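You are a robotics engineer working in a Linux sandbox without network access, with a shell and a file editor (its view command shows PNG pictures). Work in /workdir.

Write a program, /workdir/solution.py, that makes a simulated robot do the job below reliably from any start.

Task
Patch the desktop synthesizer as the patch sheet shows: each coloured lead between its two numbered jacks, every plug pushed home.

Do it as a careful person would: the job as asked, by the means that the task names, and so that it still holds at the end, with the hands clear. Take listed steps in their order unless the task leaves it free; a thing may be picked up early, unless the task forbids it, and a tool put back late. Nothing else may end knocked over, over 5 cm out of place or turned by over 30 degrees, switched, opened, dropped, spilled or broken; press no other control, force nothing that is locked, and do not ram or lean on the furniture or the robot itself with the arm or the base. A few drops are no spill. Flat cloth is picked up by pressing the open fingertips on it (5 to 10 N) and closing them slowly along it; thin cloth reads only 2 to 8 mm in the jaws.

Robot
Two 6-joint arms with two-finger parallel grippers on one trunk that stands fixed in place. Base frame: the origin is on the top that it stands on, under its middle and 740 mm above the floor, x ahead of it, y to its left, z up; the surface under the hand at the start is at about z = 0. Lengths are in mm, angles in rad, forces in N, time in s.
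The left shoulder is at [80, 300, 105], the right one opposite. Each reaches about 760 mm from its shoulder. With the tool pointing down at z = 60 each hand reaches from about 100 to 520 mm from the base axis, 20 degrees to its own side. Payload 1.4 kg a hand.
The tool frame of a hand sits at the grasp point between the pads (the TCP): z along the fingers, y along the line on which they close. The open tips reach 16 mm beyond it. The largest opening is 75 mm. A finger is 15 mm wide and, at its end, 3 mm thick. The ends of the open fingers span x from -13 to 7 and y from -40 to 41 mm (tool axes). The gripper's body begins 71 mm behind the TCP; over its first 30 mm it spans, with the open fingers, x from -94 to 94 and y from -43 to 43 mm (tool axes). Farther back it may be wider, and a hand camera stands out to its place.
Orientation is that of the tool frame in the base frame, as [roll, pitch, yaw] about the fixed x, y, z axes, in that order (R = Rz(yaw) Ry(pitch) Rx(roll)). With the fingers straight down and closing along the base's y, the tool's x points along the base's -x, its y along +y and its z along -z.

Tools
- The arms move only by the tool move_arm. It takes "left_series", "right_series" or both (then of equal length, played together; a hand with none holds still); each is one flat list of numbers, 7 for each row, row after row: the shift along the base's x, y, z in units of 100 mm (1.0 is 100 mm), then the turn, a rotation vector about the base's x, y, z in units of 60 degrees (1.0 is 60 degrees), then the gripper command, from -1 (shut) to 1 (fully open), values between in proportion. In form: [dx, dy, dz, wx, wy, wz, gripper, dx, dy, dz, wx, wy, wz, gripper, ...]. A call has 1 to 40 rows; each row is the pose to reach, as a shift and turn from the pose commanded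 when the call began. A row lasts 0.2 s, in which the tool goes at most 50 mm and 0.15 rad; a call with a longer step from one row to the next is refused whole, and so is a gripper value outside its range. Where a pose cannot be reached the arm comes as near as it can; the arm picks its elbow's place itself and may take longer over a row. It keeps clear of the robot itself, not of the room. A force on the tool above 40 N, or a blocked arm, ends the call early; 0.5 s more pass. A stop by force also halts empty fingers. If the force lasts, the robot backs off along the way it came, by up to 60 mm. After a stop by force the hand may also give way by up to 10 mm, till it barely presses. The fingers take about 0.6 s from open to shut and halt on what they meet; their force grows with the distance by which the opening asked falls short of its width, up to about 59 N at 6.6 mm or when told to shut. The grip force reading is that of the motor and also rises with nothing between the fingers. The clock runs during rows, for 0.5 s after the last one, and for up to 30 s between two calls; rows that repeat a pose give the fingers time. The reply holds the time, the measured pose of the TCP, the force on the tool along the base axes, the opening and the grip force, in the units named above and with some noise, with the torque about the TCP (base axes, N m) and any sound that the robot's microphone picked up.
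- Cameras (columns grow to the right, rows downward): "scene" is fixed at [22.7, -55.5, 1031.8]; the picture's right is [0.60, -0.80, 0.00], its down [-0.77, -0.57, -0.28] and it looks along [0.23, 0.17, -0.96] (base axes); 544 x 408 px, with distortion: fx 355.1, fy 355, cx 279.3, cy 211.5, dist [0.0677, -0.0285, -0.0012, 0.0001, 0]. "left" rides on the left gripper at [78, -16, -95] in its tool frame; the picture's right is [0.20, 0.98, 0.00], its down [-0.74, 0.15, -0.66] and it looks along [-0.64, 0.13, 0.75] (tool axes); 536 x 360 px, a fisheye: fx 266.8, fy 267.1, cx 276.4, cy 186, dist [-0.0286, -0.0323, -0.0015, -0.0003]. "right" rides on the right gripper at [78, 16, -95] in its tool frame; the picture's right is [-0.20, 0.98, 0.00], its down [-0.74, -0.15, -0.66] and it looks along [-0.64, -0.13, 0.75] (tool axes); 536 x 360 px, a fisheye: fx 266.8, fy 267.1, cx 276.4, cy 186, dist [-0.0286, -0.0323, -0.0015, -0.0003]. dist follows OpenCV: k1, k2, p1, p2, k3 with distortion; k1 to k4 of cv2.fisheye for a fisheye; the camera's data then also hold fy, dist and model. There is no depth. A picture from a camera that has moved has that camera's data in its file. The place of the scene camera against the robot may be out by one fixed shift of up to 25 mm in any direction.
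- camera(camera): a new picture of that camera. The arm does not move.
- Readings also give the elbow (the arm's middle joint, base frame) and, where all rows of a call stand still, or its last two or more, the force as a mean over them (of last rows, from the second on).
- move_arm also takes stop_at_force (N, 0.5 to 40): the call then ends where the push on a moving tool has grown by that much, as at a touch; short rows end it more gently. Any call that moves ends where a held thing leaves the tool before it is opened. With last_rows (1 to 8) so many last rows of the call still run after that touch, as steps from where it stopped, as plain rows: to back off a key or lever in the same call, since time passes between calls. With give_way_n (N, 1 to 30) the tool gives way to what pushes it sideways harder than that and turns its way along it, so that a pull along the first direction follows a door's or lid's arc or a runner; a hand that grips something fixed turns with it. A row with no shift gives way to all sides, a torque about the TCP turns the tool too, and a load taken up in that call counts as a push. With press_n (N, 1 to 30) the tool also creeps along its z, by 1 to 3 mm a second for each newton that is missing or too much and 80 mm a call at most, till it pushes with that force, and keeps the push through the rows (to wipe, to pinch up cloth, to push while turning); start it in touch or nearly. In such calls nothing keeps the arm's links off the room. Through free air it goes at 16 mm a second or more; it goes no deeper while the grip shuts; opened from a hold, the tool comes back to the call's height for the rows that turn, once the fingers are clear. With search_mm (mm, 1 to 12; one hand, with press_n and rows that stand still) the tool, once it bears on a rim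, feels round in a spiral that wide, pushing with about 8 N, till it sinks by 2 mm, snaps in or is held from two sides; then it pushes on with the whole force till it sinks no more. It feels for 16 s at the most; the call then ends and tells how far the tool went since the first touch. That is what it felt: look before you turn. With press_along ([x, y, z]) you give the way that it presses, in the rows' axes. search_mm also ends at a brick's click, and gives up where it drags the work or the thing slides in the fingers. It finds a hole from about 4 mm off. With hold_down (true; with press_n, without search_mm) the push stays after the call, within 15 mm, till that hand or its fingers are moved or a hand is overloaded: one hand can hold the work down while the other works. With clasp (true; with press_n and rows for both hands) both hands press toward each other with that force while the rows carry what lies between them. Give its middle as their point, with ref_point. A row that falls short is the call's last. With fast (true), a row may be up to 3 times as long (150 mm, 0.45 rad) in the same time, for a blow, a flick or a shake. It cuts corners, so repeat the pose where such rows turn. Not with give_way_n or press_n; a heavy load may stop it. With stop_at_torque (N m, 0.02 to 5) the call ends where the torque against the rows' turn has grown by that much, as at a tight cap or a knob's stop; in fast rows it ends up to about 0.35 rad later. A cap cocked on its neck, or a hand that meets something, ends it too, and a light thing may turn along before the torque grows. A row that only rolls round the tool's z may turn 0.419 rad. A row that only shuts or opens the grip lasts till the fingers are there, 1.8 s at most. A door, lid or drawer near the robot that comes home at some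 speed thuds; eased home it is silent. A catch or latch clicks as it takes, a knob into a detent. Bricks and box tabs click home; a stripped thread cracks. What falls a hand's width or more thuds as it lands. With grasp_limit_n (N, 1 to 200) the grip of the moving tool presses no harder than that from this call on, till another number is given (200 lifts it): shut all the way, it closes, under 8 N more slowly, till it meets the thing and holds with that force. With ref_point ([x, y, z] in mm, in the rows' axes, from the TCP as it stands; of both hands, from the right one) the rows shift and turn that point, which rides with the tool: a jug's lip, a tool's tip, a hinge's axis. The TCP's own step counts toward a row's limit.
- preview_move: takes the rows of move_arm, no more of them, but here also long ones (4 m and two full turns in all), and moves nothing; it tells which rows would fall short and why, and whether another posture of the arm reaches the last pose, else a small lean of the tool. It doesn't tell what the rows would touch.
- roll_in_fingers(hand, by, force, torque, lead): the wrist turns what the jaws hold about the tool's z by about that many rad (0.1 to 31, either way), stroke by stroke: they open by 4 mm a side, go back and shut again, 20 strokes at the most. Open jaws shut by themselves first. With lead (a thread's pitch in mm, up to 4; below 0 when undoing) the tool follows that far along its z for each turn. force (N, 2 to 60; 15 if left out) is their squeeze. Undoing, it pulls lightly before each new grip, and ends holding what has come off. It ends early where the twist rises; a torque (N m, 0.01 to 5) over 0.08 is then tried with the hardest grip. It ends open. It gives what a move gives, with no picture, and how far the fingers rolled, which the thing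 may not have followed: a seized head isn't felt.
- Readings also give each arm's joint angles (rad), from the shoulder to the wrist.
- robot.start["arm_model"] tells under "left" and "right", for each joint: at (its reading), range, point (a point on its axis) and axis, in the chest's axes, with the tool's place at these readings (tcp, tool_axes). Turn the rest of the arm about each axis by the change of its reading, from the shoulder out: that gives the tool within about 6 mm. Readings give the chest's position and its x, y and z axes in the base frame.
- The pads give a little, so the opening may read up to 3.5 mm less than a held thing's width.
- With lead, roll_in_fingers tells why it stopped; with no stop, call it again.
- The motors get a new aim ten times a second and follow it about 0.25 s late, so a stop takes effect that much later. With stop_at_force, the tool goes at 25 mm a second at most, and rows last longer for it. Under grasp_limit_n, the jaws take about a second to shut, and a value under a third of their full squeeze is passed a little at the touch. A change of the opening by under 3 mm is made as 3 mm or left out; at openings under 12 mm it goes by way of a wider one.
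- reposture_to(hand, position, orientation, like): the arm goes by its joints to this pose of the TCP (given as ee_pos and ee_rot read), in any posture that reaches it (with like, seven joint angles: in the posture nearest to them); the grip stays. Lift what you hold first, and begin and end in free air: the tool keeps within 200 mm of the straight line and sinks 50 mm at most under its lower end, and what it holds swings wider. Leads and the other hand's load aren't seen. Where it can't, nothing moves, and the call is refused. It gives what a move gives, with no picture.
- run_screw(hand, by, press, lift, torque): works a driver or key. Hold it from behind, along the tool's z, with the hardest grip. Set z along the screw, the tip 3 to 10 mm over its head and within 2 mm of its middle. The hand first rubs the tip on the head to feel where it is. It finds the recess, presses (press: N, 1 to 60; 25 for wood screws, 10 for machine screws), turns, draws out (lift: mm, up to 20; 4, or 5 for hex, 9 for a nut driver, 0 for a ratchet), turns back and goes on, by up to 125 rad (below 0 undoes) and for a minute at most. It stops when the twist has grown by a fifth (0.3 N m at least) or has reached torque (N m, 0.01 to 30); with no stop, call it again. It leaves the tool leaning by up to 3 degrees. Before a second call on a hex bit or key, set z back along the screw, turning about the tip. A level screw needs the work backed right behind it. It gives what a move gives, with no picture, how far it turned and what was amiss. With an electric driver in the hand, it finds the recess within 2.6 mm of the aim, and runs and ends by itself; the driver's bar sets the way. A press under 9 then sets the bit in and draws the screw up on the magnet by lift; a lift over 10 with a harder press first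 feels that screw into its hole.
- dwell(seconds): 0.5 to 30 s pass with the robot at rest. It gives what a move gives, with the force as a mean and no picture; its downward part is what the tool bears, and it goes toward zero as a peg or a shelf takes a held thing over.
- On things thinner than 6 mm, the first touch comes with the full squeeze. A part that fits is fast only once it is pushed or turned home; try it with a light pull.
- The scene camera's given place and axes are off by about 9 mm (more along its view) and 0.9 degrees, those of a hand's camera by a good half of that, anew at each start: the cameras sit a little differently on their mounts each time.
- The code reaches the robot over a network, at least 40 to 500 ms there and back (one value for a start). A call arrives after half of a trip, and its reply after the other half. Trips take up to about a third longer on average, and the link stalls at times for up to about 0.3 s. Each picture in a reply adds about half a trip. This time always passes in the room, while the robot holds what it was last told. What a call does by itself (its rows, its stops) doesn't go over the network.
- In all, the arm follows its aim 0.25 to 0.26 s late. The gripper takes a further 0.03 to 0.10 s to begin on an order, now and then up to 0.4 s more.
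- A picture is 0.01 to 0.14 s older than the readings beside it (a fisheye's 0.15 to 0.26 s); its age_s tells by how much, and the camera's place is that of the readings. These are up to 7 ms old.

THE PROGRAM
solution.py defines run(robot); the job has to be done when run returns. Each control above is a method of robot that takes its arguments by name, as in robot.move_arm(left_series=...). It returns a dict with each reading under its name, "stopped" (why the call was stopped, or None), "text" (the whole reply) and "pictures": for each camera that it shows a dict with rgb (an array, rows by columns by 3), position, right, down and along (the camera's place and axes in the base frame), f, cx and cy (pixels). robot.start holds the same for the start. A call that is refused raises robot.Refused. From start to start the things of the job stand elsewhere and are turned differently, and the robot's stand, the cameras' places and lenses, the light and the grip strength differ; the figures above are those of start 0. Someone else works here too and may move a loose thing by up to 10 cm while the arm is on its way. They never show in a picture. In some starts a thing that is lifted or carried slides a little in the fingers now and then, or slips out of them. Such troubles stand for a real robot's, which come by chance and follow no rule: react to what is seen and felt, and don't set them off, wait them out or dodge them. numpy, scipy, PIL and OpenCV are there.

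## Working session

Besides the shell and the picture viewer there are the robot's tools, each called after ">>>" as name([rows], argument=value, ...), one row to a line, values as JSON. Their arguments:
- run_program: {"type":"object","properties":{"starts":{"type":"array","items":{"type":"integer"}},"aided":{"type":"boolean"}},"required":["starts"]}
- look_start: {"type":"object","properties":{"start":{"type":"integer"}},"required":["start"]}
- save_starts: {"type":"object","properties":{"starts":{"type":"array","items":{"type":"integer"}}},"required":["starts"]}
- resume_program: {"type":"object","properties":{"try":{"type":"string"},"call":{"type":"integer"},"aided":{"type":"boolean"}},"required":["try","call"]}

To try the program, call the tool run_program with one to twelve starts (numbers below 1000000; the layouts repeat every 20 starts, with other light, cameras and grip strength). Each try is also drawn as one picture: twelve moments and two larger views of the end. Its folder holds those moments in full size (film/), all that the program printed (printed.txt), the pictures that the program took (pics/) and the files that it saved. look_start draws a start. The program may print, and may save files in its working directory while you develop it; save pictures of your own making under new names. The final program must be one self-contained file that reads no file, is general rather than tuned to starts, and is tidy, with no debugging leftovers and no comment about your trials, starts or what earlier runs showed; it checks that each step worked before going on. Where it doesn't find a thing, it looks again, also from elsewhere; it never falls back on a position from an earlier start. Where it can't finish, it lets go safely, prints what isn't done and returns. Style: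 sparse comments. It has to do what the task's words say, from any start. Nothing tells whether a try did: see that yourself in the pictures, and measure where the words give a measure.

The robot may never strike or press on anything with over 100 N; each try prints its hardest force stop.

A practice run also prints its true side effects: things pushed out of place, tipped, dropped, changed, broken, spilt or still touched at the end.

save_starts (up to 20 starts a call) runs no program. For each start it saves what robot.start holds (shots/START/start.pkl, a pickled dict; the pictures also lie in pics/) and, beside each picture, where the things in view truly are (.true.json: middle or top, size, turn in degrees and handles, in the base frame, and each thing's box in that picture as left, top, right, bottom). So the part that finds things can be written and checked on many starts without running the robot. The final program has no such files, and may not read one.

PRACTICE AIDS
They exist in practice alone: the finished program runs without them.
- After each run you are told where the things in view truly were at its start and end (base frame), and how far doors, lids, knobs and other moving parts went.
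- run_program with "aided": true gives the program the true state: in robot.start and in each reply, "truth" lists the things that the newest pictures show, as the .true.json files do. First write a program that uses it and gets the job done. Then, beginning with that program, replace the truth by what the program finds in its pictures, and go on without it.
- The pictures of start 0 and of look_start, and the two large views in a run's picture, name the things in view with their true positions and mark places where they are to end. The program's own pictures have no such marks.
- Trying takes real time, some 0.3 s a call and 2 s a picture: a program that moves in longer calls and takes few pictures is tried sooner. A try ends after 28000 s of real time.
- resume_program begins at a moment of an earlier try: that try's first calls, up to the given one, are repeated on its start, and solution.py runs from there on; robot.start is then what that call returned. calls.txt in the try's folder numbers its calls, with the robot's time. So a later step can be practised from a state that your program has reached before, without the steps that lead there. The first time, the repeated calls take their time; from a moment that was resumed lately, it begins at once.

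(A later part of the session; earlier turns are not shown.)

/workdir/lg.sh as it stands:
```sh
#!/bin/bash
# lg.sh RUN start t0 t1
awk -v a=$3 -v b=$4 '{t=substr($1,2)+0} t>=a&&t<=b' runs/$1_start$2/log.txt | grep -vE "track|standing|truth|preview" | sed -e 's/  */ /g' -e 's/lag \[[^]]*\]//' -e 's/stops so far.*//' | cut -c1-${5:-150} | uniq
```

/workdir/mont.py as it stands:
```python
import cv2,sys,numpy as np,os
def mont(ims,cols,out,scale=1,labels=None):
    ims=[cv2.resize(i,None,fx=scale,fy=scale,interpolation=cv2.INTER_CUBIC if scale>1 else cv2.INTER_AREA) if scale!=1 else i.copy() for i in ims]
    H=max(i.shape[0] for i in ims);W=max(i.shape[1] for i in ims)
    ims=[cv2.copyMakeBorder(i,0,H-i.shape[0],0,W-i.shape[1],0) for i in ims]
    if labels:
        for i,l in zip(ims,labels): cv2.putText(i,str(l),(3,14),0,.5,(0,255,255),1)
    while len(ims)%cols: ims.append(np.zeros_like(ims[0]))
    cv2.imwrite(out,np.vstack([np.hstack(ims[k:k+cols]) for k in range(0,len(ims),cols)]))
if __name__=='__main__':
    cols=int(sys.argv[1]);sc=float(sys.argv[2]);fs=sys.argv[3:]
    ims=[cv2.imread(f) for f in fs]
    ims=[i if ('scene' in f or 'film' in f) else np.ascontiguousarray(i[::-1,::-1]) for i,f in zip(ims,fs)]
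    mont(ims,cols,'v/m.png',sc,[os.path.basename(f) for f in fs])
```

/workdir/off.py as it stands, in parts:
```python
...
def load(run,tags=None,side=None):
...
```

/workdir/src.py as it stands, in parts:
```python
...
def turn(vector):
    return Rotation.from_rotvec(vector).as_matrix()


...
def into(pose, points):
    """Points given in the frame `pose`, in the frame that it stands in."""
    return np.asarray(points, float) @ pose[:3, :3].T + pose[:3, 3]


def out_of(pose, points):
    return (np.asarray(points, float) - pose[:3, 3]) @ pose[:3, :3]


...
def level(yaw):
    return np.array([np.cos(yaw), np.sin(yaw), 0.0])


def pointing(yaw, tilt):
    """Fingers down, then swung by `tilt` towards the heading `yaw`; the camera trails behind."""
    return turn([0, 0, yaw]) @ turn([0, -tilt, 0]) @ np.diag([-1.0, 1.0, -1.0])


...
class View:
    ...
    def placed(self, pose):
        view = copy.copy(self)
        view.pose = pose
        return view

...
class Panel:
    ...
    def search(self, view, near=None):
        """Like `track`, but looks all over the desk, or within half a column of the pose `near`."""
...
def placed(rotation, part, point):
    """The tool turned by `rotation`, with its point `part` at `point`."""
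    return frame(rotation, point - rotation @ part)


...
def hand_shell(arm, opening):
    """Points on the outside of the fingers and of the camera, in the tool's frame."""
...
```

```bash
cd /workdir; ./lg.sh 027 116 590 790 170 | grep -E "PICK|near|grasp|shut|TOW|way|SETBACK|beside|IN |tow|held" | head -70; echo; ./lg.sh 027 112 570 660 170 | grep -E "PICK|near|grasp|shut|TOW|way|SETBACK|beside|IN |held|blue" | head -40
```

```text
[593.8] PICK blue 13 [-131.8 214.2 -33.6] -41 1
[593.8] SETBACK blue 13 forced
[612.6] TOW blue 12 0.00 True [-0.8 3.2 -2.2]
[614.6] way 0
[617.7] pic 109 s tow
[621.0] pic 110 s tow
[623.3] pic 111 s tow
[625.6] pic 112 s tow
[630.8] held slant 30.47 side -0.12 reach 22.72 grip [-0.4 0. 10. ] clear 1.00 trust 1.00
[636.4] held slant 30.12 side -0.20 reach 22.74 grip [-0.3 -0. 9.9] clear 0.84 trust 1.00
[663.3] IN blue 12 True
[666.8] PICK blue 13 [ -4.1 271.8 -36. ] -122 2
[666.8] grasp [ 70.8 -12. 0. ]
[666.8] beside [-78.8 312.8 32.9]
[673.2] pic 120 l near
[675.2] pic 121 l near
[675.2] near [267.1 225.9 15.8] -121 0 0.93 6
[675.2] grasp [69. -8. 0.9]
[680.8] shut [12.2 -7.6 10.7] 0.00
[680.8] SETBACK blue 13 the grasp missed
[689.1] PICK blue 13 [ 17.7 274. -34.2] -127 8
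[689.1] grasp [68.5 0. 0. ]
[689.1] beside [-46.8 313.3 36.7]
[695.5] pic 124 l near
[697.5] pic 125 l near
[697.5] near [288.2 227.7 17.2] -127 4 0.97 8
[697.5] grasp [70.3 0. 0. ]
[702.5] shut [ 8. -7.8 8.4] 0.00
[702.5] SETBACK blue 13 the grasp missed
[711.8] PICK blue 13 [ 8.6 282.5 -34.8] -118 4
[711.8] grasp [68.8 -4. 0. ]
[711.8] beside [-61.5 317.6 34.8]
[717.7] pic 128 l near
[719.7] pic 129 l near
[719.7] near [279.8 237.3 16.3] -115 -1 0.98 6
[719.7] grasp [69. -4. 0.]
[725.3] shut [ 7.1 -3.5 7.6] 10.60
[725.3] SETBACK blue 13 the grasp missed
[733.6] PICK blue 13 [ 19. 286.7 -34.4] -130 5
[733.6] grasp [67.9 0. 0. ]
[733.6] beside [-41.4 331.6 35.6]
[740.4] pic 132 l near
[742.4] pic 133 l near
[742.4] near [288.8 238.5 16.6] -128 0 0.98 8
[742.4] grasp [69. 0. 0.5]
[748.0] shut [11. -5.3 10.5] 0.00
[748.0] SETBACK blue 13 the grasp missed
[756.5] PICK blue 13 [ 20.7 289.2 -35.7] -119 2
[756.5] grasp [70.1 -4. 0. ]
[756.5] beside [-51.6 320.7 34.2]
[762.6] pic 136 l near
[764.6] pic 137 l near
[764.6] near [291.2 243.6 16.4] -117 -1 0.95 6
[764.6] grasp [69. 0. 0.]
[770.2] shut [12.4 -6.6 9.8] 0.00
[770.2] SETBACK blue 13 the grasp missed
[778.5] PICK blue 13 [ 23.7 291.4 -32.9] -110 -8
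[778.5] grasp [ 73.4 -16. 0.4]
[778.5] beside [-60. 319. 34.4]
[784.5] pic 140 l near
[786.5] pic 141 l near
[786.5] near [297.5 245.4 14.9] -113 -4 0.94 0
[786.5] grasp [69. 0. 0.]

[588.6] IN blue 12 True
[591.9] plug blue [-97.2 185.3 -39. ] -73 5 0.83 
[591.9] PICK blue 13 [-97.2 185.3 -39. ] -73 5
[591.9] grasp [ 75.6 -32. 1.1]
[591.9] beside [-191.9 151.8 24.2]
[596.6] pic 107 l near
[598.6] pic 108 l near
[598.6] near [226.2 143.6 17.6] -60 -2 0.89 19
[598.6] grasp [ 89. -36. 9.]
[604.0] shut [ 1.8 -0.9 1.1] 11.70
[604.0] SETBACK blue 13 the grasp missed
[611.9] plug blue [-94.4 191.2 -26.7] -71 10 0.81 
[611.9] PICK blue 13 [-94.4 191.2 -26.7] -71 10
[611.9] grasp [ 74.3 -28. 2.7]
[611.9] beside [-183.7 152.3 39.2]
[616.5] pic 111 l near
[618.4] pic 112 l near
[618.4] near [231. 147.1 22.8] -58 3 0.92 15
[618.4] grasp [ 87.7 -36. 9.4]
[623.9] shut [ 2. 2. -3.9] 12.00
[623.9] SETBACK blue 13 the grasp missed
[631.4] plug blue [-92.6 183.9 -35.2] -73 11 0.84 
[631.4] PICK blue 13 [-92.6 183.9 -35.2] -73 11
[631.4] grasp [ 72.9 -32. 1.7]
[631.4] beside [-187.7 153.2 28.1]
[636.1] pic 115 l near
[638.0] pic 116 l near
[638.0] near [235.1 144. 23.6] -62 12 0.87 24
[638.0] grasp [ 86.4 -36. 10.5]
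[643.9] shut [ 1.7 1.9 -3.5] 11.70
[645.5] pic 117 l held
[645.5] held slant 73.03 side 0.97 reach 13.14 grip [ 3.6 1. -3.6] clear 0.91 trust 0.91
[651.7] held slant 73.12 side 1.62 reach 13.48 grip [ 4.1 0.4 -5.1] clear 1.00 trust 1.00
[656.7] SETBACK blue 13 injected show
```

```bash
cd /workdir; cat dbg.py | sed -n 1,80p; cat pk.py
```

```text
import numpy as np, pickle, cv2, os, time
np.set_printoptions(precision=1,suppress=True,linewidth=200)
N=[0]; CALL=[0]; T=[0.]; ON=os.path.basename(os.getcwd())!='workdir'; LAST={}
def fmt(a): return ' '.join(f'{x:.2f}' if isinstance(x,(float,np.floating)) else str(x) for x in a)
def log(*a):
    s=f'[{T[0]:.1f}] '+fmt(a)
    if ON: open('log.txt','a').write(s+'\n')
    else: print(s)
FAILS=[0]; CAP=(8,1500)
JACK=0
VARIANT=0
def over(): return FAILS[0]>=CAP[0] or T[0]>CAP[1]
def say(*a): log(*a); print(f'[{T[0]:.0f}]',fmt(a)[:70]); FAILS[0]+=a[0]=='SETBACK'
def move(arm,r):
    T[0]=r['t']
    extra=[l for l in r['text'].split('\n') if not any(l.startswith(k) for k in ('t:','left_','right_','chest','left joints','right joints'))]
    log('   mv',arm.side[0],arm.pose[:3,3],'lag',np.degrees(arm.aim-arm.q),'F',arm.force,'w',arm.width,*extra)
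def truth(r):
    t=r.get('truth') or []; t=t['things'] if isinstance(t,dict) else t
    return [(x['name'].split()[0],x['centre'],x.get('tilt'),x.get('yaw')) for x in t if 'plug' in x['name']]
def picture(arm,view,pic,tag,reply={}):
    view.n=N[0]; N[0]+=1; log('   pic',view.n,arm.side[0],tag)
    if ON:
        os.makedirs('d',exist_ok=True)
        pickle.dump(dict(pic=pic,q=view.q,pose=view.pose,side=arm.side,tag=tag,tool=arm.pose,mount=arm.mount,offsets=arm.offsets,panel=arm.panel,white=arm.white,t=T[0],truth=truth(reply),width=arm.width),open(f'd/{view.n:03d}.pkl','wb'))
def mark(view,P,col=(0,255,0),pix=False):
    if ON: pickle.dump((view.n,np.asarray(P).reshape(-1,2) if pix else view.project(np.asarray(P,float).reshape(-1,3)),col),open('marks.pkl','ab'))
def dump(name,obj):
    if ON: pickle.dump(obj,open(name+'.pkl','wb'))
def scene(robot,tag=''):
    r=robot.camera(camera='scene'); n=N[0]; N[0]+=1; log('   pic',n,'s',tag)
    pickle.dump(dict(pic=r['pictures']['scene'],side='scene',tag=tag,t=T[0]),open(f'd/{n:03d}.pkl','wb'))
    if r.get('truth'):
        t=r['truth']; t=t['things'] if isinstance(t,dict) else t
        log('   truth',[(x['name'][:3],x['centre'],x.get('tilt')) for x in t if 'plug' in x['name']])

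def begin(robot):
    global VARIANT,WAY
    WAY=int(robot.start['pictures']['right']['rgb'][::7,::7].sum())%2
    VARIANT=int(robot.start['pictures']['left']['rgb'][::7,::7].sum())%3; log('variant',VARIANT)
def trace(e,S):
    import traceback
    if not isinstance(e,S): log('TRACE',traceback.format_exc())

FORCE={}; SKIP=(); PLAN={}; DONE=set()
def inject(P,arm,load,jack,G):
    kind=PLAN.get((jack,VARIANT))
    if kind is None or jack in DONE or not P.anchors(load.colour,jack): return
    DONE.add(jack); g=lambda n:G[n]; D=g('DEG'); FAILS[0]-=1
    if kind=='show': P.present(arm,load,jack)
    else:
        way=P.way_out(arm); start=way[0] if way else arm.pose
        arm.go(*way,arm.raised(start,150-start[2,3]),*P.before_panel(arm,213,120),*P.before_panel(arm,110,120))
        if kind=='front':
            for r in (150,170,190,210,230):
                pose=g('frame')(g('pointing')(-60*D,-15*D),np.array([60+r*np.cos(55*D),300-r*np.sin(55*D),25]))
                if g('out_of')(arm.panel,pose[:3,3])[0]<-105 and arm.reaches(g('shifted')(pose,[0,0,60]),pose):
                    arm.go(g('shifted')(pose,[0,0,60]),pose); break
            FORCE[load.colour]=1
    P.load=None; arm.grip(26); arm.rise(170)
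    raise g('Setback')('injected '+kind)
SKIP=('white','orange'); CAP=(9,1450)
PLAN={(13,0):'show',(13,1):'front',(13,2):'carry',(11,1):'show',(11,2):'front',(3,0):'show'}
# pk.py RUN cols scale [crop=..] [nomark] start:idx,idx,a-b ...
import sys,subprocess,pickle,glob,numpy as np,cv2
from mont import mont
run=sys.argv[1]; cols=int(sys.argv[2]); sc=float(sys.argv[3]); sel=sys.argv[4:]
crop=[list(map(int,a[5:].split(','))) for a in sel if a.startswith('crop=')]; nomark='nomark' in sel
ims=[];lab=[]
for a in [a for a in sel if ':' in a]:
    st,idx=a.split(':'); rd=f'runs/{run}_start{st}'; M={}
    try:
        f=open(rd+'/marks.pkl','rb')
        while True:
            n,p,c=pickle.load(f); M.setdefault(n,[]).append((p,c))
    except Exception: pass
    for i in [j for t in idx.split(',') for j in (range(int(t.split('-')[0]),int(t.split('-')[1])+1) if '-' in t else [int(t)])]:
        d=pickle.load(open(f'{rd}/d/{i:03d}.pkl','rb')); im=np.ascontiguousarray(d['pic']['rgb'][:,:,::-1]); H,W=im.shape[:2]; hand=d['side']!='scene'
        if hand: im=np.ascontiguousarray(im[::-1,::-1])
        x0,y0,x1,y1=crop[0] if crop and hand else (0,0,W,H) if hand else (120,60,460,330)
        k=sc if hand or not crop else sc*(crop[0][3]-crop[0][1])/270
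        im=cv2.resize(im[y0:y1,x0:x1],None,fx=k,fy=k,interpolation=cv2.INTER_CUBIC if k>1 else cv2.INTER_AREA)
        for p,c in ([] if nomark else M.get(i,[])):
            if len(p)>30 and 'all' not in sel: continue
            for u,v in p:
                if np.isfinite(u+v) and abs(u)+abs(v)<5000: cv2.circle(im,(int(((W-1-u-x0+.5)*sc-.5)*16),int(((H-1-v-y0+.5)*sc-.5)*16)),24,c[::-1],-1,cv2.LINE_AA,4)
        ims.append(im);lab.append(f"{st}:{i} {d['tag']}")
mont(ims,cols,'v/m.png',1,lab)
```

```bash
cd /workdir; python pk.py 027 3 0.9 116:109-112,119-121,124,125 ; ./lg.sh 027 116 675 690 220
```

```text
[675.2] mv l [254.2 224.2 61.6]  F [-2.9 0.5 -0.9] w 25.70
[675.2] pic 121 l near
[675.2] near [267.1 225.9 15.8] -121 0 0.93 6
[675.2] grasp [69. -8. 0.9]
[677.3] mv l [260.9 222.8 43.9]  F [-3. 1.5 0.1] w 25.70
[679.2] mv l [263. 220.9 34.7]  F [-8.8 4.5 22.1] w 25.10
[680.8] mv l [274.8 213.5 36.6]  F [-4.9 3.3 20.7] w 0.00
[680.8] shut [12.2 -7.6 10.7] 0.00
[680.8] SETBACK blue 13 the grasp missed
[680.8] pic 122 s setback
[682.3] mv l [269. 219.7 35.5]  F [-7. 2.1 20.9] w 25.70
[684.5] mv l [269.3 220.5 151.3]  F [ 0.5 1.8 -3.4] w 26.10
[689.1] mv l [217.9 252.9 148.5]  F [-0.5 -0.5 -2. ] w 26.10
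[689.1] pic 123 l seek
[689.1] plug blue [ 17.7 274. -34.2] -127 8 0.89 
[689.1] plug blue [63.3 95. 9.6] 114 -4 0.49 
[689.1] PICK blue 13 [ 17.7 274. -34.2] -127 8
[689.1] grasp [68.5 0. 0. ]
[689.1] beside [-46.8 313.3 36.7]
```

View /workdir/v/m.png

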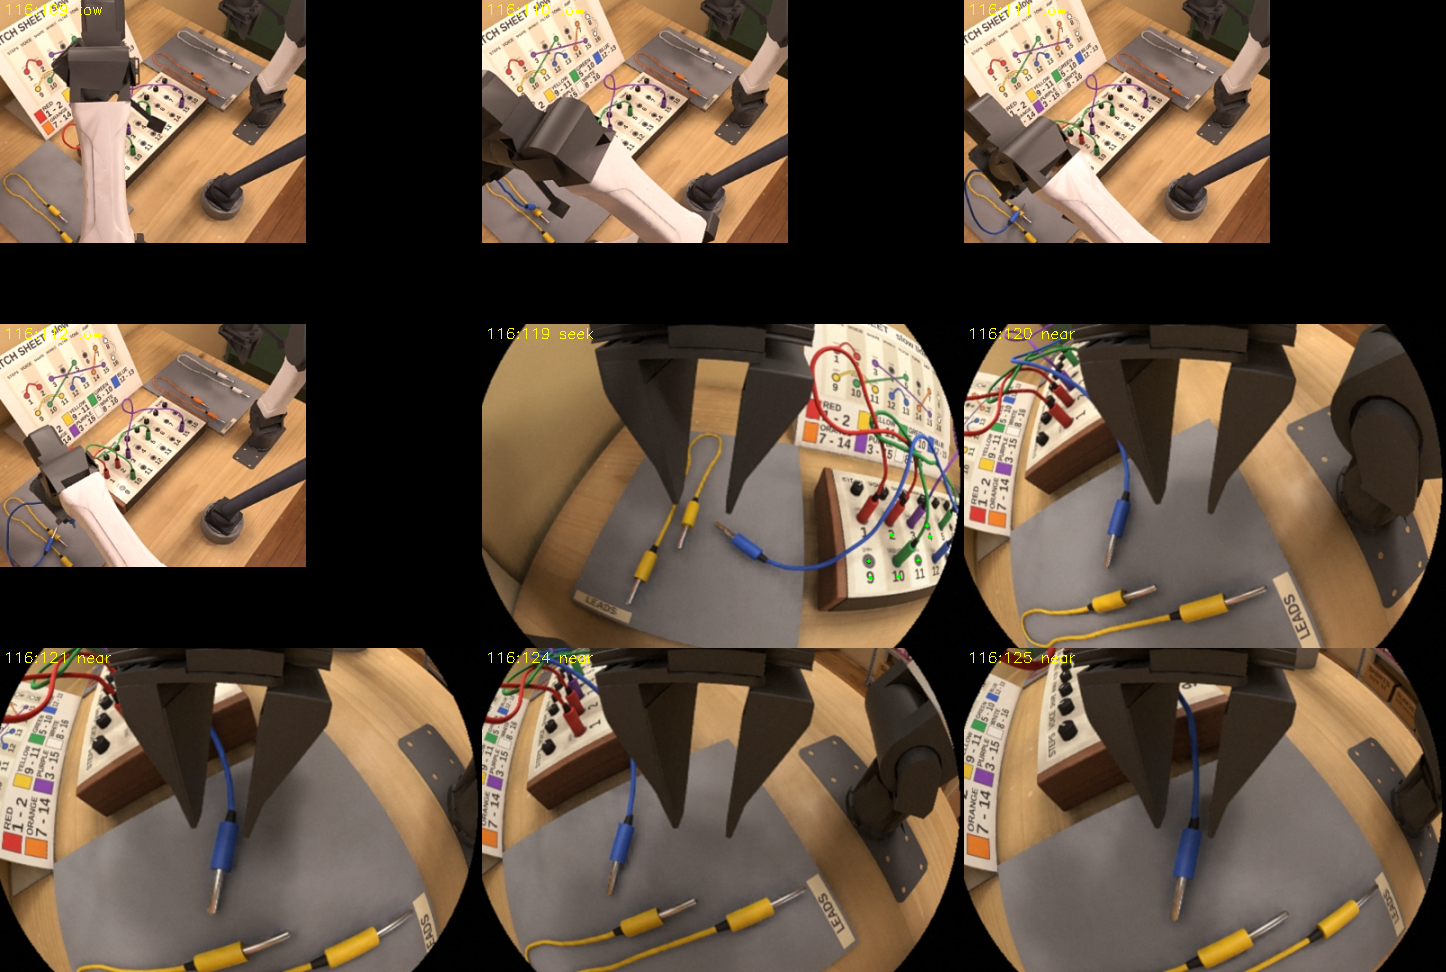

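```bash
cd /workdir; cat > tw.py <<'E'
import sys,glob,re
for run in sys.argv[1:]:
  for rd in sorted(glob.glob(f'runs/{run}_start*')):
    L=[l.rstrip() for l in open(rd+'/log.txt') if 'preview' not in l]
    for i,l in enumerate(L):
        if ' TOW ' in l:
            out=[rd[-3:],' '.join(l.split()[:6])]; n=0
            for m in L[i+1:]:
                if ' TOW ' in m: break
                if re.search(r'\] (way|PICK|SETBACK|IN) ',m):
                    out.append(re.sub(r'\s+',' ',m.split('] ',1)[1])[:48]); n+=1
                    if n>5 or (' IN ' in m and n>2 and 'PICK' in ' '.join(out)): break
            print(' | '.join(out))
E
python tw.py 027; grep -h "TRACE\|SNAG\|REGRIP" runs/027*/log.txt | cut -c1-100; for s in $(seq 111 122); do echo $s $(grep INSPECT runs/027_start$s/log.txt | wc -l) $(grep -v preview runs/027_start$s/log.txt | grep -i -c "pop") $(tail -1 runs/027_start$s/log.txt | cut -c1-9); done
```

```text
111 | [731.3] TOW blue 12 0.00 True | way 1 | IN blue 12 True | PICK blue 13 [ 24.8 254.9 -33.5] -131 5 | IN blue 13 True
112 | [699.8] TOW blue 12 0.00 True | way 1 | IN blue 12 True | PICK blue 13 [-109.8 -23. -39.5] 1 3 | SETBACK blue 13 its plug lies awkwardly
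112 | [787.5] TOW blue 12 None True | way 0 | IN blue 12 True | PICK blue 13 [ -8.9 251.7 -26.3] -124 14 | IN blue 13 True
113 | [746.7] TOW blue 12 0.00 True | way 1 | IN blue 12 True | PICK blue 13 [-14.1 259.3 -32.7] -115 9 | SETBACK blue 13 the grasp missed | PICK blue 13 [ 3.6 263.8 -29.9] -116 11 | IN blue 13 True
113 | [1027.2] TOW yellow 9 0.00 True | way 0 | IN yellow 9 True | PICK yellow 11 [ 4.7 264.3 -34.4] -91 -1 | SETBACK yellow 11 forced
113 | [1099.8] TOW yellow 9 0.50 True | way 1 | IN yellow 9 True | PICK yellow 11 [ 31.3 255.2 -34.6] -120 5 | SETBACK yellow 11 its plug lies out of reach
114 | [863.9] TOW blue 12 0.00 True | way 0 | IN blue 12 True | PICK blue 13 [-23. 271.9 -35.7] -107 3 | SETBACK blue 13 the grasp missed | PICK blue 13 [ -4.9 283.5 -33.6] -104 7 | IN blue 13 True
115 | [708.5] TOW blue 12 0.00 True | way 0 | IN blue 12 True | PICK blue 13 [-37.9 273.4 -34.8] -119 1 | IN blue 13 True
115 | [997.4] TOW yellow 9 0.50 True | way 1 | IN yellow 9 True | SETBACK yellow 11 its plug was not found
115 | [1111.9] TOW yellow 9 0.50 True | way 0 | SETBACK yellow 9 the plug was drawn out | SETBACK yellow 9 the pin did not find the jack's | PICK yellow 9 [-58.5 343.2 -33.4] -12 4 | IN yellow 9 True
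116 | [612.6] TOW blue 12 0.00 True | way 0 | IN blue 12 True | PICK blue 13 [ -4.1 271.8 -36. ] -122 2 | SETBACK blue 13 the grasp missed | PICK blue 13 [ 17.7 274. -34.2] -127 8 | SETBACK blue 13 the grasp missed
116 | [944.3] TOW yellow 9 0.50 True | way 1 | IN yellow 9 True | PICK yellow 11 [ 34.6 396.1 -35.1] -109 0 | IN yellow 11 True
117 | [858.1] TOW yellow 9 None True | way 1 | SETBACK yellow 9 the pin did not find the jack's | PICK yellow 9 [-95. 334.8 -36.6] 45 4 | IN yellow 9 True
118 | [607.9] TOW blue 12 0.00 True | way 0 | SETBACK blue 12 the pin did not find the jack's  | PICK blue 12 [-31.3 245.8 -29.8] -115 9 | IN blue 12 True
118 | [795.5] TOW blue 12 0.00 True | way 1 | IN blue 12 True | PICK blue 13 [-168.5 -119.6 -43.7] 16 5 | IN blue 13 False
118 | [1102.3] TOW yellow 9 None True | way 0 | IN yellow 9 True | PICK yellow 11 [ 4.9 401.1 -31.8] -110 5 | IN yellow 11 True
119 | [677.4] TOW blue 12 0.50 True | way 0 | IN blue 12 True | PICK blue 13 [-39.3 262. -31.7] -93 5 | IN blue 13 True
120 | [500.4] TOW purple 15 0.00 True | way 0 | IN purple 15 True | PICK purple 3 [ 26.5 -324. -33. ] 80 1 | IN purple 3 True
121 | [615.7] TOW blue 12 0.00 True | way 1 | IN blue 12 True | PICK blue 13 [ -5.3 268.6 -36.2] -80 0 | IN blue 13 False
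121 | [1088.0] TOW yellow 9 0.00 True | way 0 | IN yellow 9 True | PICK yellow 11 [ 10.5 319.7 -36. ] -93 0 | IN yellow 11 True
122 | [794.6] TOW blue 12 0.00 True | way 1 | SETBACK blue 12 the pin did not find the jack's  | PICK blue 12 [-31.3 229.8 -34.4] 29 5 | SETBACK blue 12 forced | PICK blue 12 [ 3.5 225. -12.2] 0 33 | SETBACK blue 12 its plug lies out of reach
122 | [1333.3] TOW yellow 9 1.00 True | way 0 | IN yellow 9 True | PICK yellow 11 [ 18. 363.3 -35.3] -101 2 | IN yellow 11 True
111 1 1 [1050.7]
112 1 2 [1054.7]
113 1 3 [1209.6]
114 1 1 [1237.4]
115 1 3 [1496.3]
116 1 2 [1084.9]
117 1 1 [1175.3]
118 1 3 [1248.3]
119 1 1 [955.1]
120 1 1 [964.5]
121 1 2 [1234.9]
122 1 2 [1505.5]
```

```bash
cd /workdir; sed -n 1,60p p1_core.py | grep -nE "^[A-Z_, ]+ =" ; grep -nE "^[A-Z_, ]+ =" p2_vision.py; python - <<'E'
import json,glob
f=sorted(glob.glob('shots/*/pics/*scene*.true.json'))[0]
d=json.load(open(f)); d=d['things'] if isinstance(d,dict) else d
for x in d:
    if 'plug' not in x['name'] and 'jack' not in x['name']: print({k:v for k,v in x.items() if k!='box'})
E
```

```text
17:DEG = np.pi / 180
18:UP = np.array([0.0, 0.0, 1.0])
21:PANEL_HEIGHT, MAT = 50.0, -42.0
22:JACKS = {1 + 8 * row + col: np.array([27 - 54 * row, 42.0 * (3.5 - col), 0.0]) for row in (0, 1) for col in range(8)}
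23:FRONT, BACK, CHEEK = -66.0, 104.0, 188.0
26:PIN, PIN_RADIUS, BARREL, BARREL_RADIUS = 29.5, 3.05, 32.0, 6.8
27:SUNK = 22.7  # a plug that stands less proud than this has its pin in the jack's bore
28:SEATED = 2.75  # and one that seems less proud than this is home
31:HUES = {'red': (-4, 13), 'orange': (23, 9), 'yellow': (55, 18),
34:PAD = np.array([-0.5, 0.0, 10.0])
35:FINGERTIPS = np.array([[4.0, -39.3, 16.0], [4.0, 39.3, 16.0]])
36:JOINTS = [0, 1, 3, 4, 5, 6]
37:JOINT_PLAY = np.array([0.3, 0.65, 0.55, 0.35, 0.45, 0.37]) * DEG
38:JOINT_STIFFNESS = np.array([80.0, 80.0, 80.0, 10.0, 10.0, 10.0]) * 1000
72:    STEP = 0.5
73:    XS, YS = np.arange(-85, 62, STEP), np.arange(-185, 185.1, STEP)
309:LYING, HELD = outline_pieces(True), outline_pieces(False)
{'name': 'red patch lead', 'centre': [424.0, 465.0, 11.0], 'corners': [[294.0, 475.0, 15.0], [512.0, 446.0, 10.0], [512.0, 472.0, 10.0], [294.0, 475.0, 15.0]], 'top_z': 15.0}
{'name': 'yellow patch lead', 'centre': [424.0, 407.0, 11.0], 'corners': [[294.0, 417.0, 15.0], [294.0, 417.0, 15.0], [509.0, 390.0, 10.0], [508.0, 417.0, 10.0]], 'top_z': 15.0}
{'name': 'green patch lead', 'centre': [424.0, 349.0, 11.0], 'corners': [[294.0, 359.0, 15.0], [513.0, 329.0, 10.0], [512.0, 356.0, 10.0], [294.0, 359.0, 15.0]], 'top_z': 15.0}
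{'name': 'blue patch lead', 'centre': [424.0, 291.0, 11.0], 'corners': [[294.0, 301.0, 15.0], [294.0, 301.0, 15.0], [508.0, 275.0, 10.0], [507.0, 308.0, 10.0]], 'top_z': 15.0}
{'name': 'orange patch lead', 'centre': [424.0, -195.0, 11.0], 'corners': [[294.0, -185.0, 15.0], [294.0, -185.0, 15.0], [509.0, -212.0, 10.0], [508.0, -185.0, 10.0]], 'top_z': 15.0}
{'name': 'purple patch lead', 'centre': [424.0, -265.0, 11.0], 'corners': [[294.0, -255.0, 15.0], [294.0, -255.0, 15.0], [509.0, -282.0, 10.0], [508.0, -255.0, 10.0]], 'top_z': 15.0}
```

```bash
cd /workdir; for a in "113 800 835" "114 940 975" "111 785 815" "112 840 870" "115 760 790" "119 730 760" "122 1050 1125" "113 945 965"; do set -- $a; echo "== $1"; ./lg.sh 027 $1 $2 $3 170 | grep -E "PICK|near \[|grasp|shut|SETBACK" | cut -c1-100; done; python pk.py 027 3 1.4 116:122,126,130
```

```text
== 113
[803.4] PICK blue 13 [-14.1 259.3 -32.7] -115 9
[803.4] grasp [ 67.7 -12. 2.1]
[809.6] near [264.1 357.6 19.4] -120 16 0.98 10
[809.6] grasp [ 57.5 -24. 1.9]
[815.2] shut [17.3 5.2 19.7] 10.60
[815.2] SETBACK blue 13 the grasp missed
[824.1] PICK blue 13 [ 3.6 263.8 -29.9] -116 11
[824.1] grasp [65.4 -8. 0.4]
[832.8] near [285.9 363. 21. ] -117 13 0.93 11
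[832.8] grasp [ 60.1 -12. 0.5]
== 114
[946.8] near [243.6 272.7 15.6] -108 5 0.92 4
[946.8] grasp [67.6 -8. 0. ]
[954.5] shut [15. -2.6 11.7] 0.00
[954.5] SETBACK blue 13 the grasp missed
[964.0] PICK blue 13 [ -4.9 283.5 -33.6] -104 7
[964.0] grasp [65.9 -4. 0. ]
[974.2] near [261.8 283.7 16. ] -105 8 0.96 5
[974.2] grasp [66.1 0. 0.3]
== 111
[798.7] PICK blue 13 [ 24.8 254.9 -33.5] -131 5
[798.7] grasp [ 71.9 -16. 1.3]
[808.3] near [282.8 202.4 16.3] -132 6 0.86 7
[808.3] grasp [ 68.7 -12. 0.4]
[814.6] shut [ 7.7 -5.1 6.3] 12.60
== 112
[854.0] PICK blue 13 [ -8.9 251.7 -26.3] -124 14
[854.0] grasp [66.2 -4. 0. ]
[862.2] near [315.8 205.1 21.3] -124 12 0.90 14
[862.2] grasp [66.8 -4. 0. ]
[867.7] shut [ 4.4 -1.5 3.7] 12.50
== 115
[774.9] PICK blue 13 [-37.9 273.4 -34.8] -119 1
[774.9] grasp [71.9 -8. 1.2]
[784.9] near [231.5 269.3 14.8] -119 1 0.94 4
[784.9] grasp [69. -8. 0.]
== 119
[737.1] PICK blue 13 [-39.3 262. -31.7] -93 5
[737.1] grasp [67.3 -8. 0.3]
[745.2] near [220.9 267.7 21.1] -94 9 0.98 13
[745.2] grasp [61.3 -4. 0. ]
[751.0] shut [-4.3 1.2 0.8] 12.70
== 122
[1057.4] near [335.9 341.5 30.9] -99 25 0.90 26
[1057.4] grasp [60.3 0. 0. ]
[1065.6] shut [ 3.3 -2.3 3.2] 0.00
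[1065.6] SETBACK blue 13 the grasp missed
[1074.7] PICK blue 13 [ 53. 242.8 -37.4] -72 -1
[1074.7] grasp [86.1 16. 4.7]
[1084.5] near [321.7 342.2 30.9] -98 24 0.92 27
[1084.5] grasp [61.9 0. 0. ]
[1093.1] shut [ 7.8 -4.5 1.8] 0.00
[1093.1] SETBACK blue 13 the grasp missed
[1102.1] PICK blue 13 [ 41.8 244.5 -34.8] -73 2
[1102.1] grasp [78.7 20. 2.6]
[1112.0] near [312.6 342.9 30.4] -93 21 0.89 26
[1112.0] grasp [60.9 0. 0. ]
[1120.1] shut [ 2.5 -2.6 -2.6] 12.80
== 113
[946.6] PICK yellow 11 [-42.1 299.8 -30.4] -57 9
[946.6] grasp [59.6 0. 0. ]
[953.5] near [241.7 397.1 19. ] -55 2 0.92 9
[953.5] grasp [64.5 4. 0. ]
[959.3] shut [-3.1 -2.2 7. ] 11.80
[959.3] SETBACK yellow 11 the grasp missed
```

View /workdir/v/m.png

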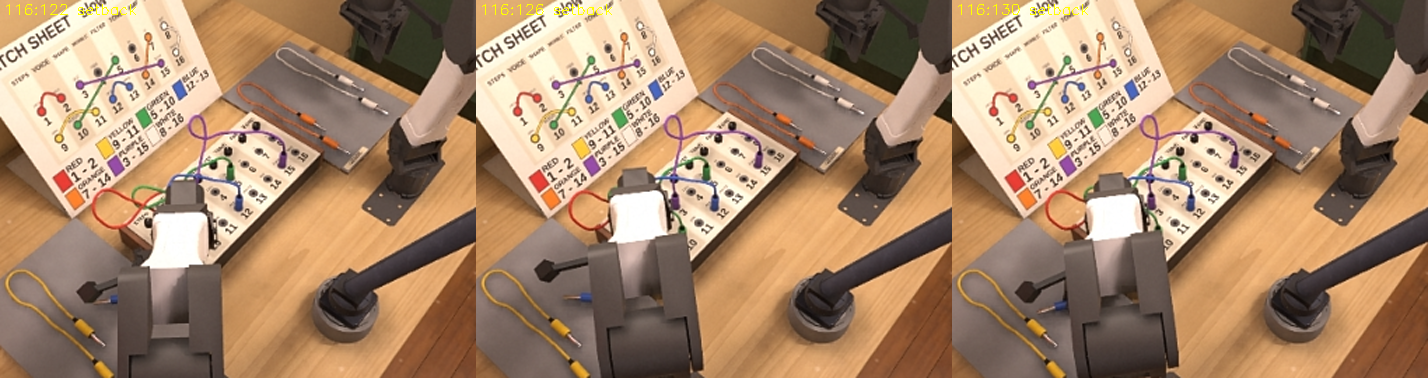

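```bash
cd /workdir; cat > rb.py <<'E'
import sys,glob,re,pickle,numpy as np
import src as S
from types import SimpleNamespace as NS
D=S.DEG; rows=[]
num=lambda s:[float(x) for x in re.findall(r'-?\d+\.?\d*',s)]
for run in sys.argv[1:]:
  for rd in sorted(glob.glob(f'runs/{run}_start*')):
    L=[l.rstrip() for l in open(rd+'/log.txt') if 'preview' not in l]; near=None
    for l in L:
        b=l.split('] ',1)[1].strip() if '] ' in l else ''
        if b.startswith('PICK'): pk=b
        if b.startswith('pic ') and b.endswith('near'): n=int(b.split()[1])
        if b.startswith('near ['): near=num(b)
        if b.startswith('grasp ['): g=num(b)
        if b.startswith('shut') and near:
            sh=num(b); d=pickle.load(open(f'{rd}/d/{n:03d}.pkl','rb')); P=d['panel']
            yaw,dip=near[3]*D,max(min(near[4],near[6]-1)+2,0)*D
            axis=-np.cos(dip)*S.level(yaw)-np.sin(dip)*S.UP
            tilt=(g[0]-90)*D+dip
            pose=S.placed(S.turn(g[1]*D*axis)@S.pointing(yaw,tilt),S.PAD,np.array(near[:3])-4*axis)
            shell=S.hand_shell(NS(outward=1 if d['side']=='left' else -1),26); far=shell[shell[:,0]<-40]
            loc=S.out_of(P,S.into(pose,far))
            be=np.maximum(np.array([S.FRONT,-S.CHEEK,-80])-loc,loc-np.array([S.BACK,S.CHEEK,0]))
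            r=np.linalg.norm(np.maximum(be,0),axis=-1)+np.minimum(be.max(-1),0); k=r.argmin()
            rows.append((r[k],run,rd.split('start')[1],pk.split('[')[0],near[3],g,sh,loc[k].round(),far[k].round()))
rows.sort(key=lambda r:r[0])
for r in rows[:45]: print(round(r[0]),*r[1:])
print(len(rows),np.percentile([r[6][2] for r in rows[45:]],[1,10,50,90,99]))
E
python rb.py 024 025 026 027
```

```text
-9 025 90 PICK blue 13  -9.0 [65.1, 0.0, 0.6] [0.4, 0.3, -5.4, 12.6] [ -7. 177.  -9.] [-53. -32. -32.]
-2 024 75 PICK green 5  -51.0 [63.0, 4.0, 0.6] [-4.4, -4.1, 5.5, 12.6] [-35. 178.  -2.] [-83. -48. -62.]
-2 024 83 PICK green 5  -52.0 [67.0, 0.0, 0.1] [0.9, -4.2, 5.9, 12.6] [-46. 181.  -2.] [-76. -44. -56.]
-2 024 81 PICK green 5  -43.0 [65.0, 0.0, 0.0] [-0.5, -2.2, -0.4, 12.6] [-31. 184.  -2.] [-76. -44. -56.]
-1 026 110 PICK purple 3  65.0 [60.4, 0.0, 0.0] [-2.0, 0.8, -2.1, 12.5] [  19. -187.  -12.] [-90.  48. -74.]
-1 024 78 PICK blue 13  -73.0 [71.0, -20.0, 1.0] [1.6, 1.1, -5.1, 12.6] [-65. 133.  -1.] [-53.  32. -32.]
0 024 76 PICK orange 7  35.0 [67.0, -4.0, 0.0] [-0.6, 0.7, -0.4, 12.7] [  -5. -187.   -0.] [-68.  42. -50.]
0 027 116 PICK blue 13  -113.0 [69.0, 0.0, 0.0] [5.3, -3.3, 1.9, 12.5] [ 30. 186.  -0.] [-76.  44. -56.]
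0 025 87 PICK orange 7  38.0 [68.2, -4.0, 0.8] [2.3, -0.9, -4.4, 12.7] [  54. -180.   -0.] [-60.  38. -44.]
0 025 87 PICK green 5  -47.0 [62.5, 4.0, 0.0] [-3.5, -3.5, 5.8, 12.5] [-34. 188.  -2.] [-76. -44. -56.]
0 024 80 PICK green 5  -46.0 [65.8, 0.0, 0.0] [-1.0, -1.7, -0.1, 12.8] [-36. 181.   0.] [-76. -44. -56.]
1 024 86 PICK green 5  -46.0 [75.0, 16.0, 0.0] [4.8, 2.2, 3.4, 12.4] [ 35. 185.   1.] [-53. -32. -32.]
1 026 105 PICK green 5  -49.0 [60.5, 4.0, 0.0] [-2.7, -3.1, 3.6, 12.7] [-31. 182.   1.] [-83. -48. -62.]
1 024 85 PICK orange 7  42.0 [71.0, -8.0, 0.2] [2.6, -1.5, -0.9, 12.7] [  47. -189.   -1.] [-53.  36. -38.]
1 024 84 PICK green 5  -47.0 [65.6, 0.0, 0.0] [-0.6, -1.5, 0.0, 12.8] [-36. 189.   0.] [-76. -44. -56.]
1 026 104 PICK orange 7  39.0 [74.2, 0.0, 0.0] [-0.7, 0.1, -5.9, 12.9] [  46. -189.   -0.] [-53.  36. -38.]
1 026 106 PICK orange 7  37.0 [68.1, -8.0, 0.0] [1.7, 0.3, -4.1, 12.5] [  61. -183.    1.] [-60.  38. -44.]
1 024 84 PICK blue 13  -72.0 [83.0, -20.0, 2.0] [-1.9, 1.9, -2.5, 12.8] [-67. 142.  -1.] [-46.  30. -26.]
1 024 79 PICK green 5  -48.0 [63.5, 0.0, 0.0] [-0.6, -1.2, -2.5, 12.8] [-36. 189.  -1.] [-76. -44. -56.]
1 025 91 PICK purple 3  62.0 [63.0, 0.0, 0.0] [-4.2, 1.7, -0.2, 12.6] [  25. -189.   -2.] [-90.  48. -74.]
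1 027 120 PICK blue 13  -75.0 [74.7, -20.0, 4.2] [-0.4, -0.0, -1.1, 12.6] [-67. 142.  -1.] [-46.  30. -26.]
2 024 79 PICK orange 7  41.0 [75.0, -8.0, 0.6] [4.0, -1.0, 1.0, 12.8] [  49. -189.    1.] [-53.  36. -38.]
2 024 84 PICK blue 13  -68.0 [68.2, 4.0, 0.0] [0.0, -0.5, -2.4, 12.8] [-65. 190.   0.] [-53. -32. -32.]
2 027 116 PICK blue 13  -121.0 [69.0, -8.0, 0.9] [12.2, -7.6, 10.7, 0.0] [-14. 189.   2.] [-60.  38. -44.]
2 024 78 PICK orange 7  40.0 [71.0, -8.0, 0.7] [2.3, -1.6, -2.2, 12.6] [  47. -190.    0.] [-53.  36. -38.]
2 024 80 PICK blue 13  -81.0 [75.0, -12.0, 0.0] [-6.7, -0.2, -0.2, 12.8] [-66. 115.   2.] [-60.  38. -44.]
2 024 82 PICK orange 7  41.0 [71.0, -8.0, 0.0] [-0.3, 0.4, -4.0, 12.7] [  52. -185.    2.] [-60.  38. -44.]
2 027 115 PICK yellow 11  -113.0 [61.0, 0.0, 0.0] [-3.4, 0.8, -2.7, 12.8] [ -6. 187.   2.] [-90.  48. -74.]
2 027 116 PICK blue 13  -115.0 [69.0, -4.0, 0.0] [7.1, -3.5, 7.6, 10.6] [  8. 188.   2.] [-68.  42. -50.]
2 027 116 PICK blue 13  -117.0 [69.0, 0.0, 0.0] [12.4, -6.6, 9.8, 0.0] [ 16. 184.   2.] [-76.  44. -56.]
3 025 95 PICK purple 3  62.0 [59.9, 0.0, 0.0] [-2.3, 0.3, -1.2, 12.6] [  24. -191.   -5.] [-90.  48. -74.]
3 024 77 PICK orange 7  41.0 [75.0, -8.0, 1.3] [5.1, -2.6, 2.6, 12.6] [  45. -190.    2.] [-53.  36. -38.]
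3 024 76 PICK orange 7  42.0 [75.0, -4.0, 0.0] [3.7, -2.1, -2.8, 12.7] [  44. -191.    1.] [-53.  36. -38.]
3 024 80 PICK orange 7  40.0 [71.0, -8.0, 0.7] [2.6, -1.5, -2.5, 12.8] [  48. -191.    0.] [-53.  36. -38.]
3 024 75 PICK orange 7  40.0 [75.0, -4.0, 0.3] [3.0, -2.3, -2.8, 12.9] [  47. -191.   -2.] [-53.  32. -32.]
3 025 97 PICK green 5  -48.0 [62.3, 4.0, 0.1] [-3.6, -3.8, 5.6, 12.4] [-37. 191.   2.] [-76. -44. -56.]
3 027 113 PICK blue 13  -120.0 [57.5, -24.0, 1.9] [17.3, 5.2, 19.7, 10.6] [-27. 189.   3.] [-53.  32. -32.]
3 027 116 PICK blue 13  -128.0 [69.0, 0.0, 0.5] [11.0, -5.3, 10.5, 0.0] [ -2. 191.   1.] [-68.  42. -50.]
4 027 113 PICK yellow 11  -63.0 [69.0, 0.0, 0.0] [-2.2, -2.4, 1.7, 12.7] [-46. 188.   4.] [-76. -44. -56.]
4 027 114 PICK blue 13  -105.0 [66.1, 0.0, 0.3] [8.3, -4.0, 7.2, 12.6] [ 13. 190.   3.] [-68.  42. -50.]
4 026 108 PICK orange 14  -1.0 [65.0, 0.0, 0.2] [-1.4, 0.2, 2.1, 12.5] [  48. -192.   -0.] [-76.  48. -62.]
4 027 121 PICK blue 13  -81.0 [73.0, 0.0, 0.0] [9.6, 0.1, 6.8, 12.2] [-36. 191.   3.] [-60. -38. -44.]
4 026 102 PICK green 5  -36.0 [64.9, 0.0, 0.3] [-2.9, -0.1, 0.7, 12.9] [-19. 186.   4.] [-76. -44. -56.]
4 026 103 PICK orange 14  -2.0 [65.0, 0.0, 0.4] [-1.8, -0.3, 1.3, 12.8] [  56. -192.    0.] [-83.  48. -62.]
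4 027 111 PICK blue 13  -132.0 [68.7, -12.0, 0.4] [7.7, -5.1, 6.3, 12.6] [  5. 191.   3.] [-53.  32. -32.]
677 [-6.9 -3.6  0.9  3.8  8.5]
```

```bash
cd /workdir; ./lg.sh 027 121 660 960 150 | grep -E "PICK|near \[|grasp|shut|SETBACK|IN |arc|push|again|seated|landed|touched|stance" | cut -c1-120 | head -70
```

```text
[661.6] push 7 [ 2.3 1.9 32.9] [-0.3 -0.6 8.7]
[662.8] push 13 [-0.6 0.1 31.2] [ 1.6 -0.4 19.3]
[664.1] push 18 [-0.2 2.1 27.1] [-0.8 0. 23.6]
[665.7] push 23 [-1.7 1.9 15.9] [ 0.5 1.1 22.3]
[666.9] seated -0.50
[675.7] IN blue 12 True
[679.1] PICK blue 13 [ -5.3 268.6 -36.2] -80 0
[679.1] grasp [76.9 4. 0.2]
[686.6] near [244.4 271.4 16.6] -81 0 0.97 5
[686.6] grasp [73. 0. 0.]
[692.5] shut [9.6 0.1 6.8] 12.20
[694.1] stance [16. 44. 29.] 0.07
[707.0] touched slant 71.78 reach 34.80
[707.0] stance [16. 43.8 29. ] 0.00
[718.7] landed blue 13 [ 1.7 -0.3 -1.9] across [-0. -1. -0.6] 0.97
[724.0] pic 125 l arc
[724.0] arc [-11.1 1.8 54. ] proud 23.50 lead -1.00
[732.7] IN blue 13 False
[732.7] stance [ 8. 29. 29.] 1.83
[738.4] again 23.50
[743.6] pic 127 l arc
[743.6] arc [-0.4 1.1 45.4] proud 24.00 lead -0.30
[746.1] pic 128 l arc
[746.1] arc [-0.1 -0.1 45.1] proud 23.50 lead -0.41
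[748.6] pic 129 l arc
[748.6] arc [-0. -0.3 44.9] proud 23.50 lead -0.41
[751.0] pic 130 l arc
[751.0] arc [-0. -0.3 44.8] proud 23.50 lead -0.41
[754.5] push 7 [ 1.5 1.7 43.8] [-0.5 0.1 10.8]
[755.7] push 13 [-0.3 0.3 42.1] [ 0.6 -0.2 16.5]
[756.9] push 17 [ 0.1 1.3 41.2] [-2.6 2.2 20.9]
[759.5] pic 131 l arc
[759.5] arc [-0.2 0.4 44.2] proud 23.00 lead -0.30
[762.0] pic 132 l arc
[762.0] arc [-0.7 -0.1 44.2] proud 23.00 lead -0.19
[764.5] pic 133 l arc
[764.5] arc [-0.5 0. 43.9] proud 23.00 lead -0.08
[767.0] pic 134 l arc
[767.0] arc [-0.3 -0.1 43.2] proud 23.00 lead 0.03
[770.1] push 7 [ 0.1 0.5 42.1] [-1.2 -2.1 13.8]
[771.4] push 13 [-1.3 0. 40.8] [-1.9 -0.9 19.1]
[772.6] push 17 [-1.6 0.4 40.1] [-2.7 0.5 21.6]
[775.2] pic 135 l arc
[775.2] arc [-0.8 0.5 43. ] proud 22.50 lead -0.30
[778.9] push 7 [-0.6 1.4 40.6] [-0.4 -2.2 12.4]
[780.1] push 13 [-1.3 1.3 39.7] [-0.4 -0.4 17.6]
[781.3] push 18 [-1.8 1.1 38.8] [-2.1 1.6 21.6]
[783.0] push 23 [-2.7 2.1 32.3] [-2.5 -1.3 25.7]
[784.7] push 28 [-3. 2.7 27.1] [-1.7 -0.1 30.7]
[794.8] IN blue 13 False
[794.8] stance [ 8. 29. 29.] 1.84
[799.6] again 23.00
[804.6] pic 137 l arc
[804.6] arc [-0.4 -0.2 47.1] proud 23.00 lead -0.30
[807.5] pic 138 l arc
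[807.5] arc [ 0.1 0.1 46. ] proud 23.00 lead -0.20
[810.1] pic 139 l arc
[810.1] arc [ 0.1 0. 45.5] proud 23.00 lead -0.09
[812.7] pic 140 l arc
[812.7] arc [ 0.1 0. 44.9] proud 23.00 lead 0.01
[816.4] push 7 [ 0. 0.2 43.5] [-1.3 -1.6 13. ]
[817.6] push 13 [-0.8 -0.1 42.6] [-1.6 -0.9 19.1]
[818.9] push 17 [-1.2 -0.1 41.6] [-1.1 1.9 21.4]
[820.9] pic 141 l arc
[820.9] arc [ 0.1 0.2 44.5] proud 23.00 lead -0.30
[823.4] pic 142 l arc
[823.4] arc [-0.3 0.1 44.5] proud 23.00 lead -0.19
[825.9] pic 143 l arc
[825.9] arc [-0.2 -0. 43.7] proud 23.00 lead -0.09
[828.3] pic 144 l arc
```

```bash
cd /workdir; for a in "117 858 960" "118 607 690" "122 794 895" "113 440 505"; do set -- $a; echo "== $1"; ./lg.sh 027 $1 $2 $3 170 | grep -E "landed|touched|gauge \[|held|moved" | cut -c1-130 | awk 'NR<=12'; done
```

```text
== 117
[877.5] held slant 30.57 side -2.48 reach 19.51 grip [-0.8 -0.4 10.1] clear 0.95 trust 0.95
[880.4] gauge [-31.3 142.7 3.6] 13
[880.4] touched slant 29.20 reach 20.35
[883.4] moved? 0.37 [0.78, 0.78, 0.78, 0.77, 0.72]
[883.4] held slant 31.43 side 0.69 reach 19.39 grip [-1.2 0.3 10.4] clear 0.51 trust 0.91
[895.1] landed yellow 9 [ 1.7 -0.5 3.9] across [2.9 0.1 2.6] 4.76
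[897.7] held slant 31.24 side 1.42 reach 19.44 grip [-1.1 0.1 10.4] clear 0.62 trust 0.89
[910.1] landed yellow 9 [ 0.7 -1.7 3.6] across [ 2.4 -0.8 1.7] 3.81
[912.7] held slant 30.51 side 1.64 reach 19.53 grip [-1.4 0.1 10.5] clear 0.63 trust 0.82
[923.1] landed yellow 9 [-1.9 4.1 -1.6] across [-2.7 3.6 -0.6] 4.51
[923.1] touched slant 36.94 reach 16.16
[925.7] held slant 37.10 side 1.60 reach 22.08 grip [-1.9 -0.8 11.1] clear 0.57 trust 0.79
== 118
[626.7] held slant 30.63 side -0.13 reach 20.31 grip [-1.1 -0.1 10.3] clear 0.90 trust 1.00
[629.4] gauge [-37. -2.4 3.3] 13
[629.4] touched slant 29.69 reach 20.93
[632.5] held slant 31.64 side -0.16 reach 20.60 grip [-0.6 -0.1 10. ] clear 0.75 trust 1.00
[639.0] landed blue 12 [-1. 0.3 -4.7] across [-2.8 -0.6 -2.6] 3.03
[639.0] touched slant 40.37 reach 16.16
[641.3] held slant 41.78 side -1.63 reach 19.65 grip [-0.5 -0.1 10. ] clear 0.81 trust 1.00
[649.4] landed blue 12 [1.4 0.2 6.4] across [3.7 1.3 3.8] 6.35
[649.4] touched slant 36.86 reach 22.10
[651.8] held slant 35.08 side -0.91 reach 20.32 grip [-1.9 -0. 11. ] clear 0.77 trust 1.00
[659.9] landed blue 12 [-0.6 -0.1 5.1] across [2. 1.1 2.1] 3.98
[662.3] held slant 38.58 side -1.79 reach 19.79 grip [-0.6 -0.2 10.1] clear 0.81 trust 1.00
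== 122
[818.5] held slant 30.82 side -0.15 reach 21.03 grip [-0.6 0.2 10.1] clear 0.90 trust 1.00
[821.9] gauge [-35.9 -3.3 2.1] 13
[821.9] touched slant 31.43 reach 20.62
[825.9] held slant 31.72 side -0.29 reach 21.01 grip [-0.6 0.1 10.1] clear 1.00 trust 1.00
[839.6] landed blue 12 [-0.7 0.1 -4.8] across [-2.6 -0.8 -2.5] 2.77
[842.9] held slant 31.72 side -0.29 reach 20.92 grip [-0.4 0.1 10. ] clear 1.00 trust 1.00
[851.3] landed blue 12 [-0.7 0.1 -4.8] across [-2.6 -0.8 -2.5] 2.84
[854.5] held slant 33.35 side -0.27 reach 20.80 grip [-0.4 -0. 9.9] clear 0.98 trust 1.00
[867.4] landed blue 12 [-1.2 -0.2 -5.1] across [-3. -1.1 -2.9] 3.48
[867.4] touched slant 43.14 reach 15.89
[870.4] held slant 43.12 side -1.42 reach 20.08 grip [-1. 0.1 10.5] clear 1.00 trust 1.00
[881.1] landed blue 12 [3.1 0.3 7. ] across [5. 1.1 4.8] 7.92
== 113
[446.1] landed purple 3 [ -2.4 -11.4 2.6] across [ 0.6 -11.2 -0.1] 11.27
[446.1] touched slant 60.19 reach 20.64
[448.6] held slant 60.37 side -0.01 reach 20.58 grip [-0.1 0. 9.3] clear 0.94 trust 0.94
[460.8] landed purple 3 [-5.3 -8.6 2.5] across [-0.9 -8.4 -1.5] 8.41
[460.8] touched slant 60.19 reach 20.61
[463.0] held slant 60.05 side -0.06 reach 20.52 grip [-0.1 -0. 9.3] clear 0.95 trust 0.95
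[474.9] landed purple 3 [ -2.8 -10.3 2.8] across [ 0.4 -10.2 -0. ] 10.22
[474.9] touched slant 59.87 reach 20.56
[477.3] held slant 60.10 side -0.09 reach 20.68 grip [-0. 0.1 9.2] clear 0.97 trust 0.97
[489.3] landed purple 3 [ -3.2 -11.4 2.3] across [ -0. -11.3 -0.5] 11.32
[489.3] touched slant 60.22 reach 20.66
[491.7] held slant 60.22 side -0.05 reach 20.67 grip [-0. 0.1 9.2] clear 0.93 trust 0.93
```

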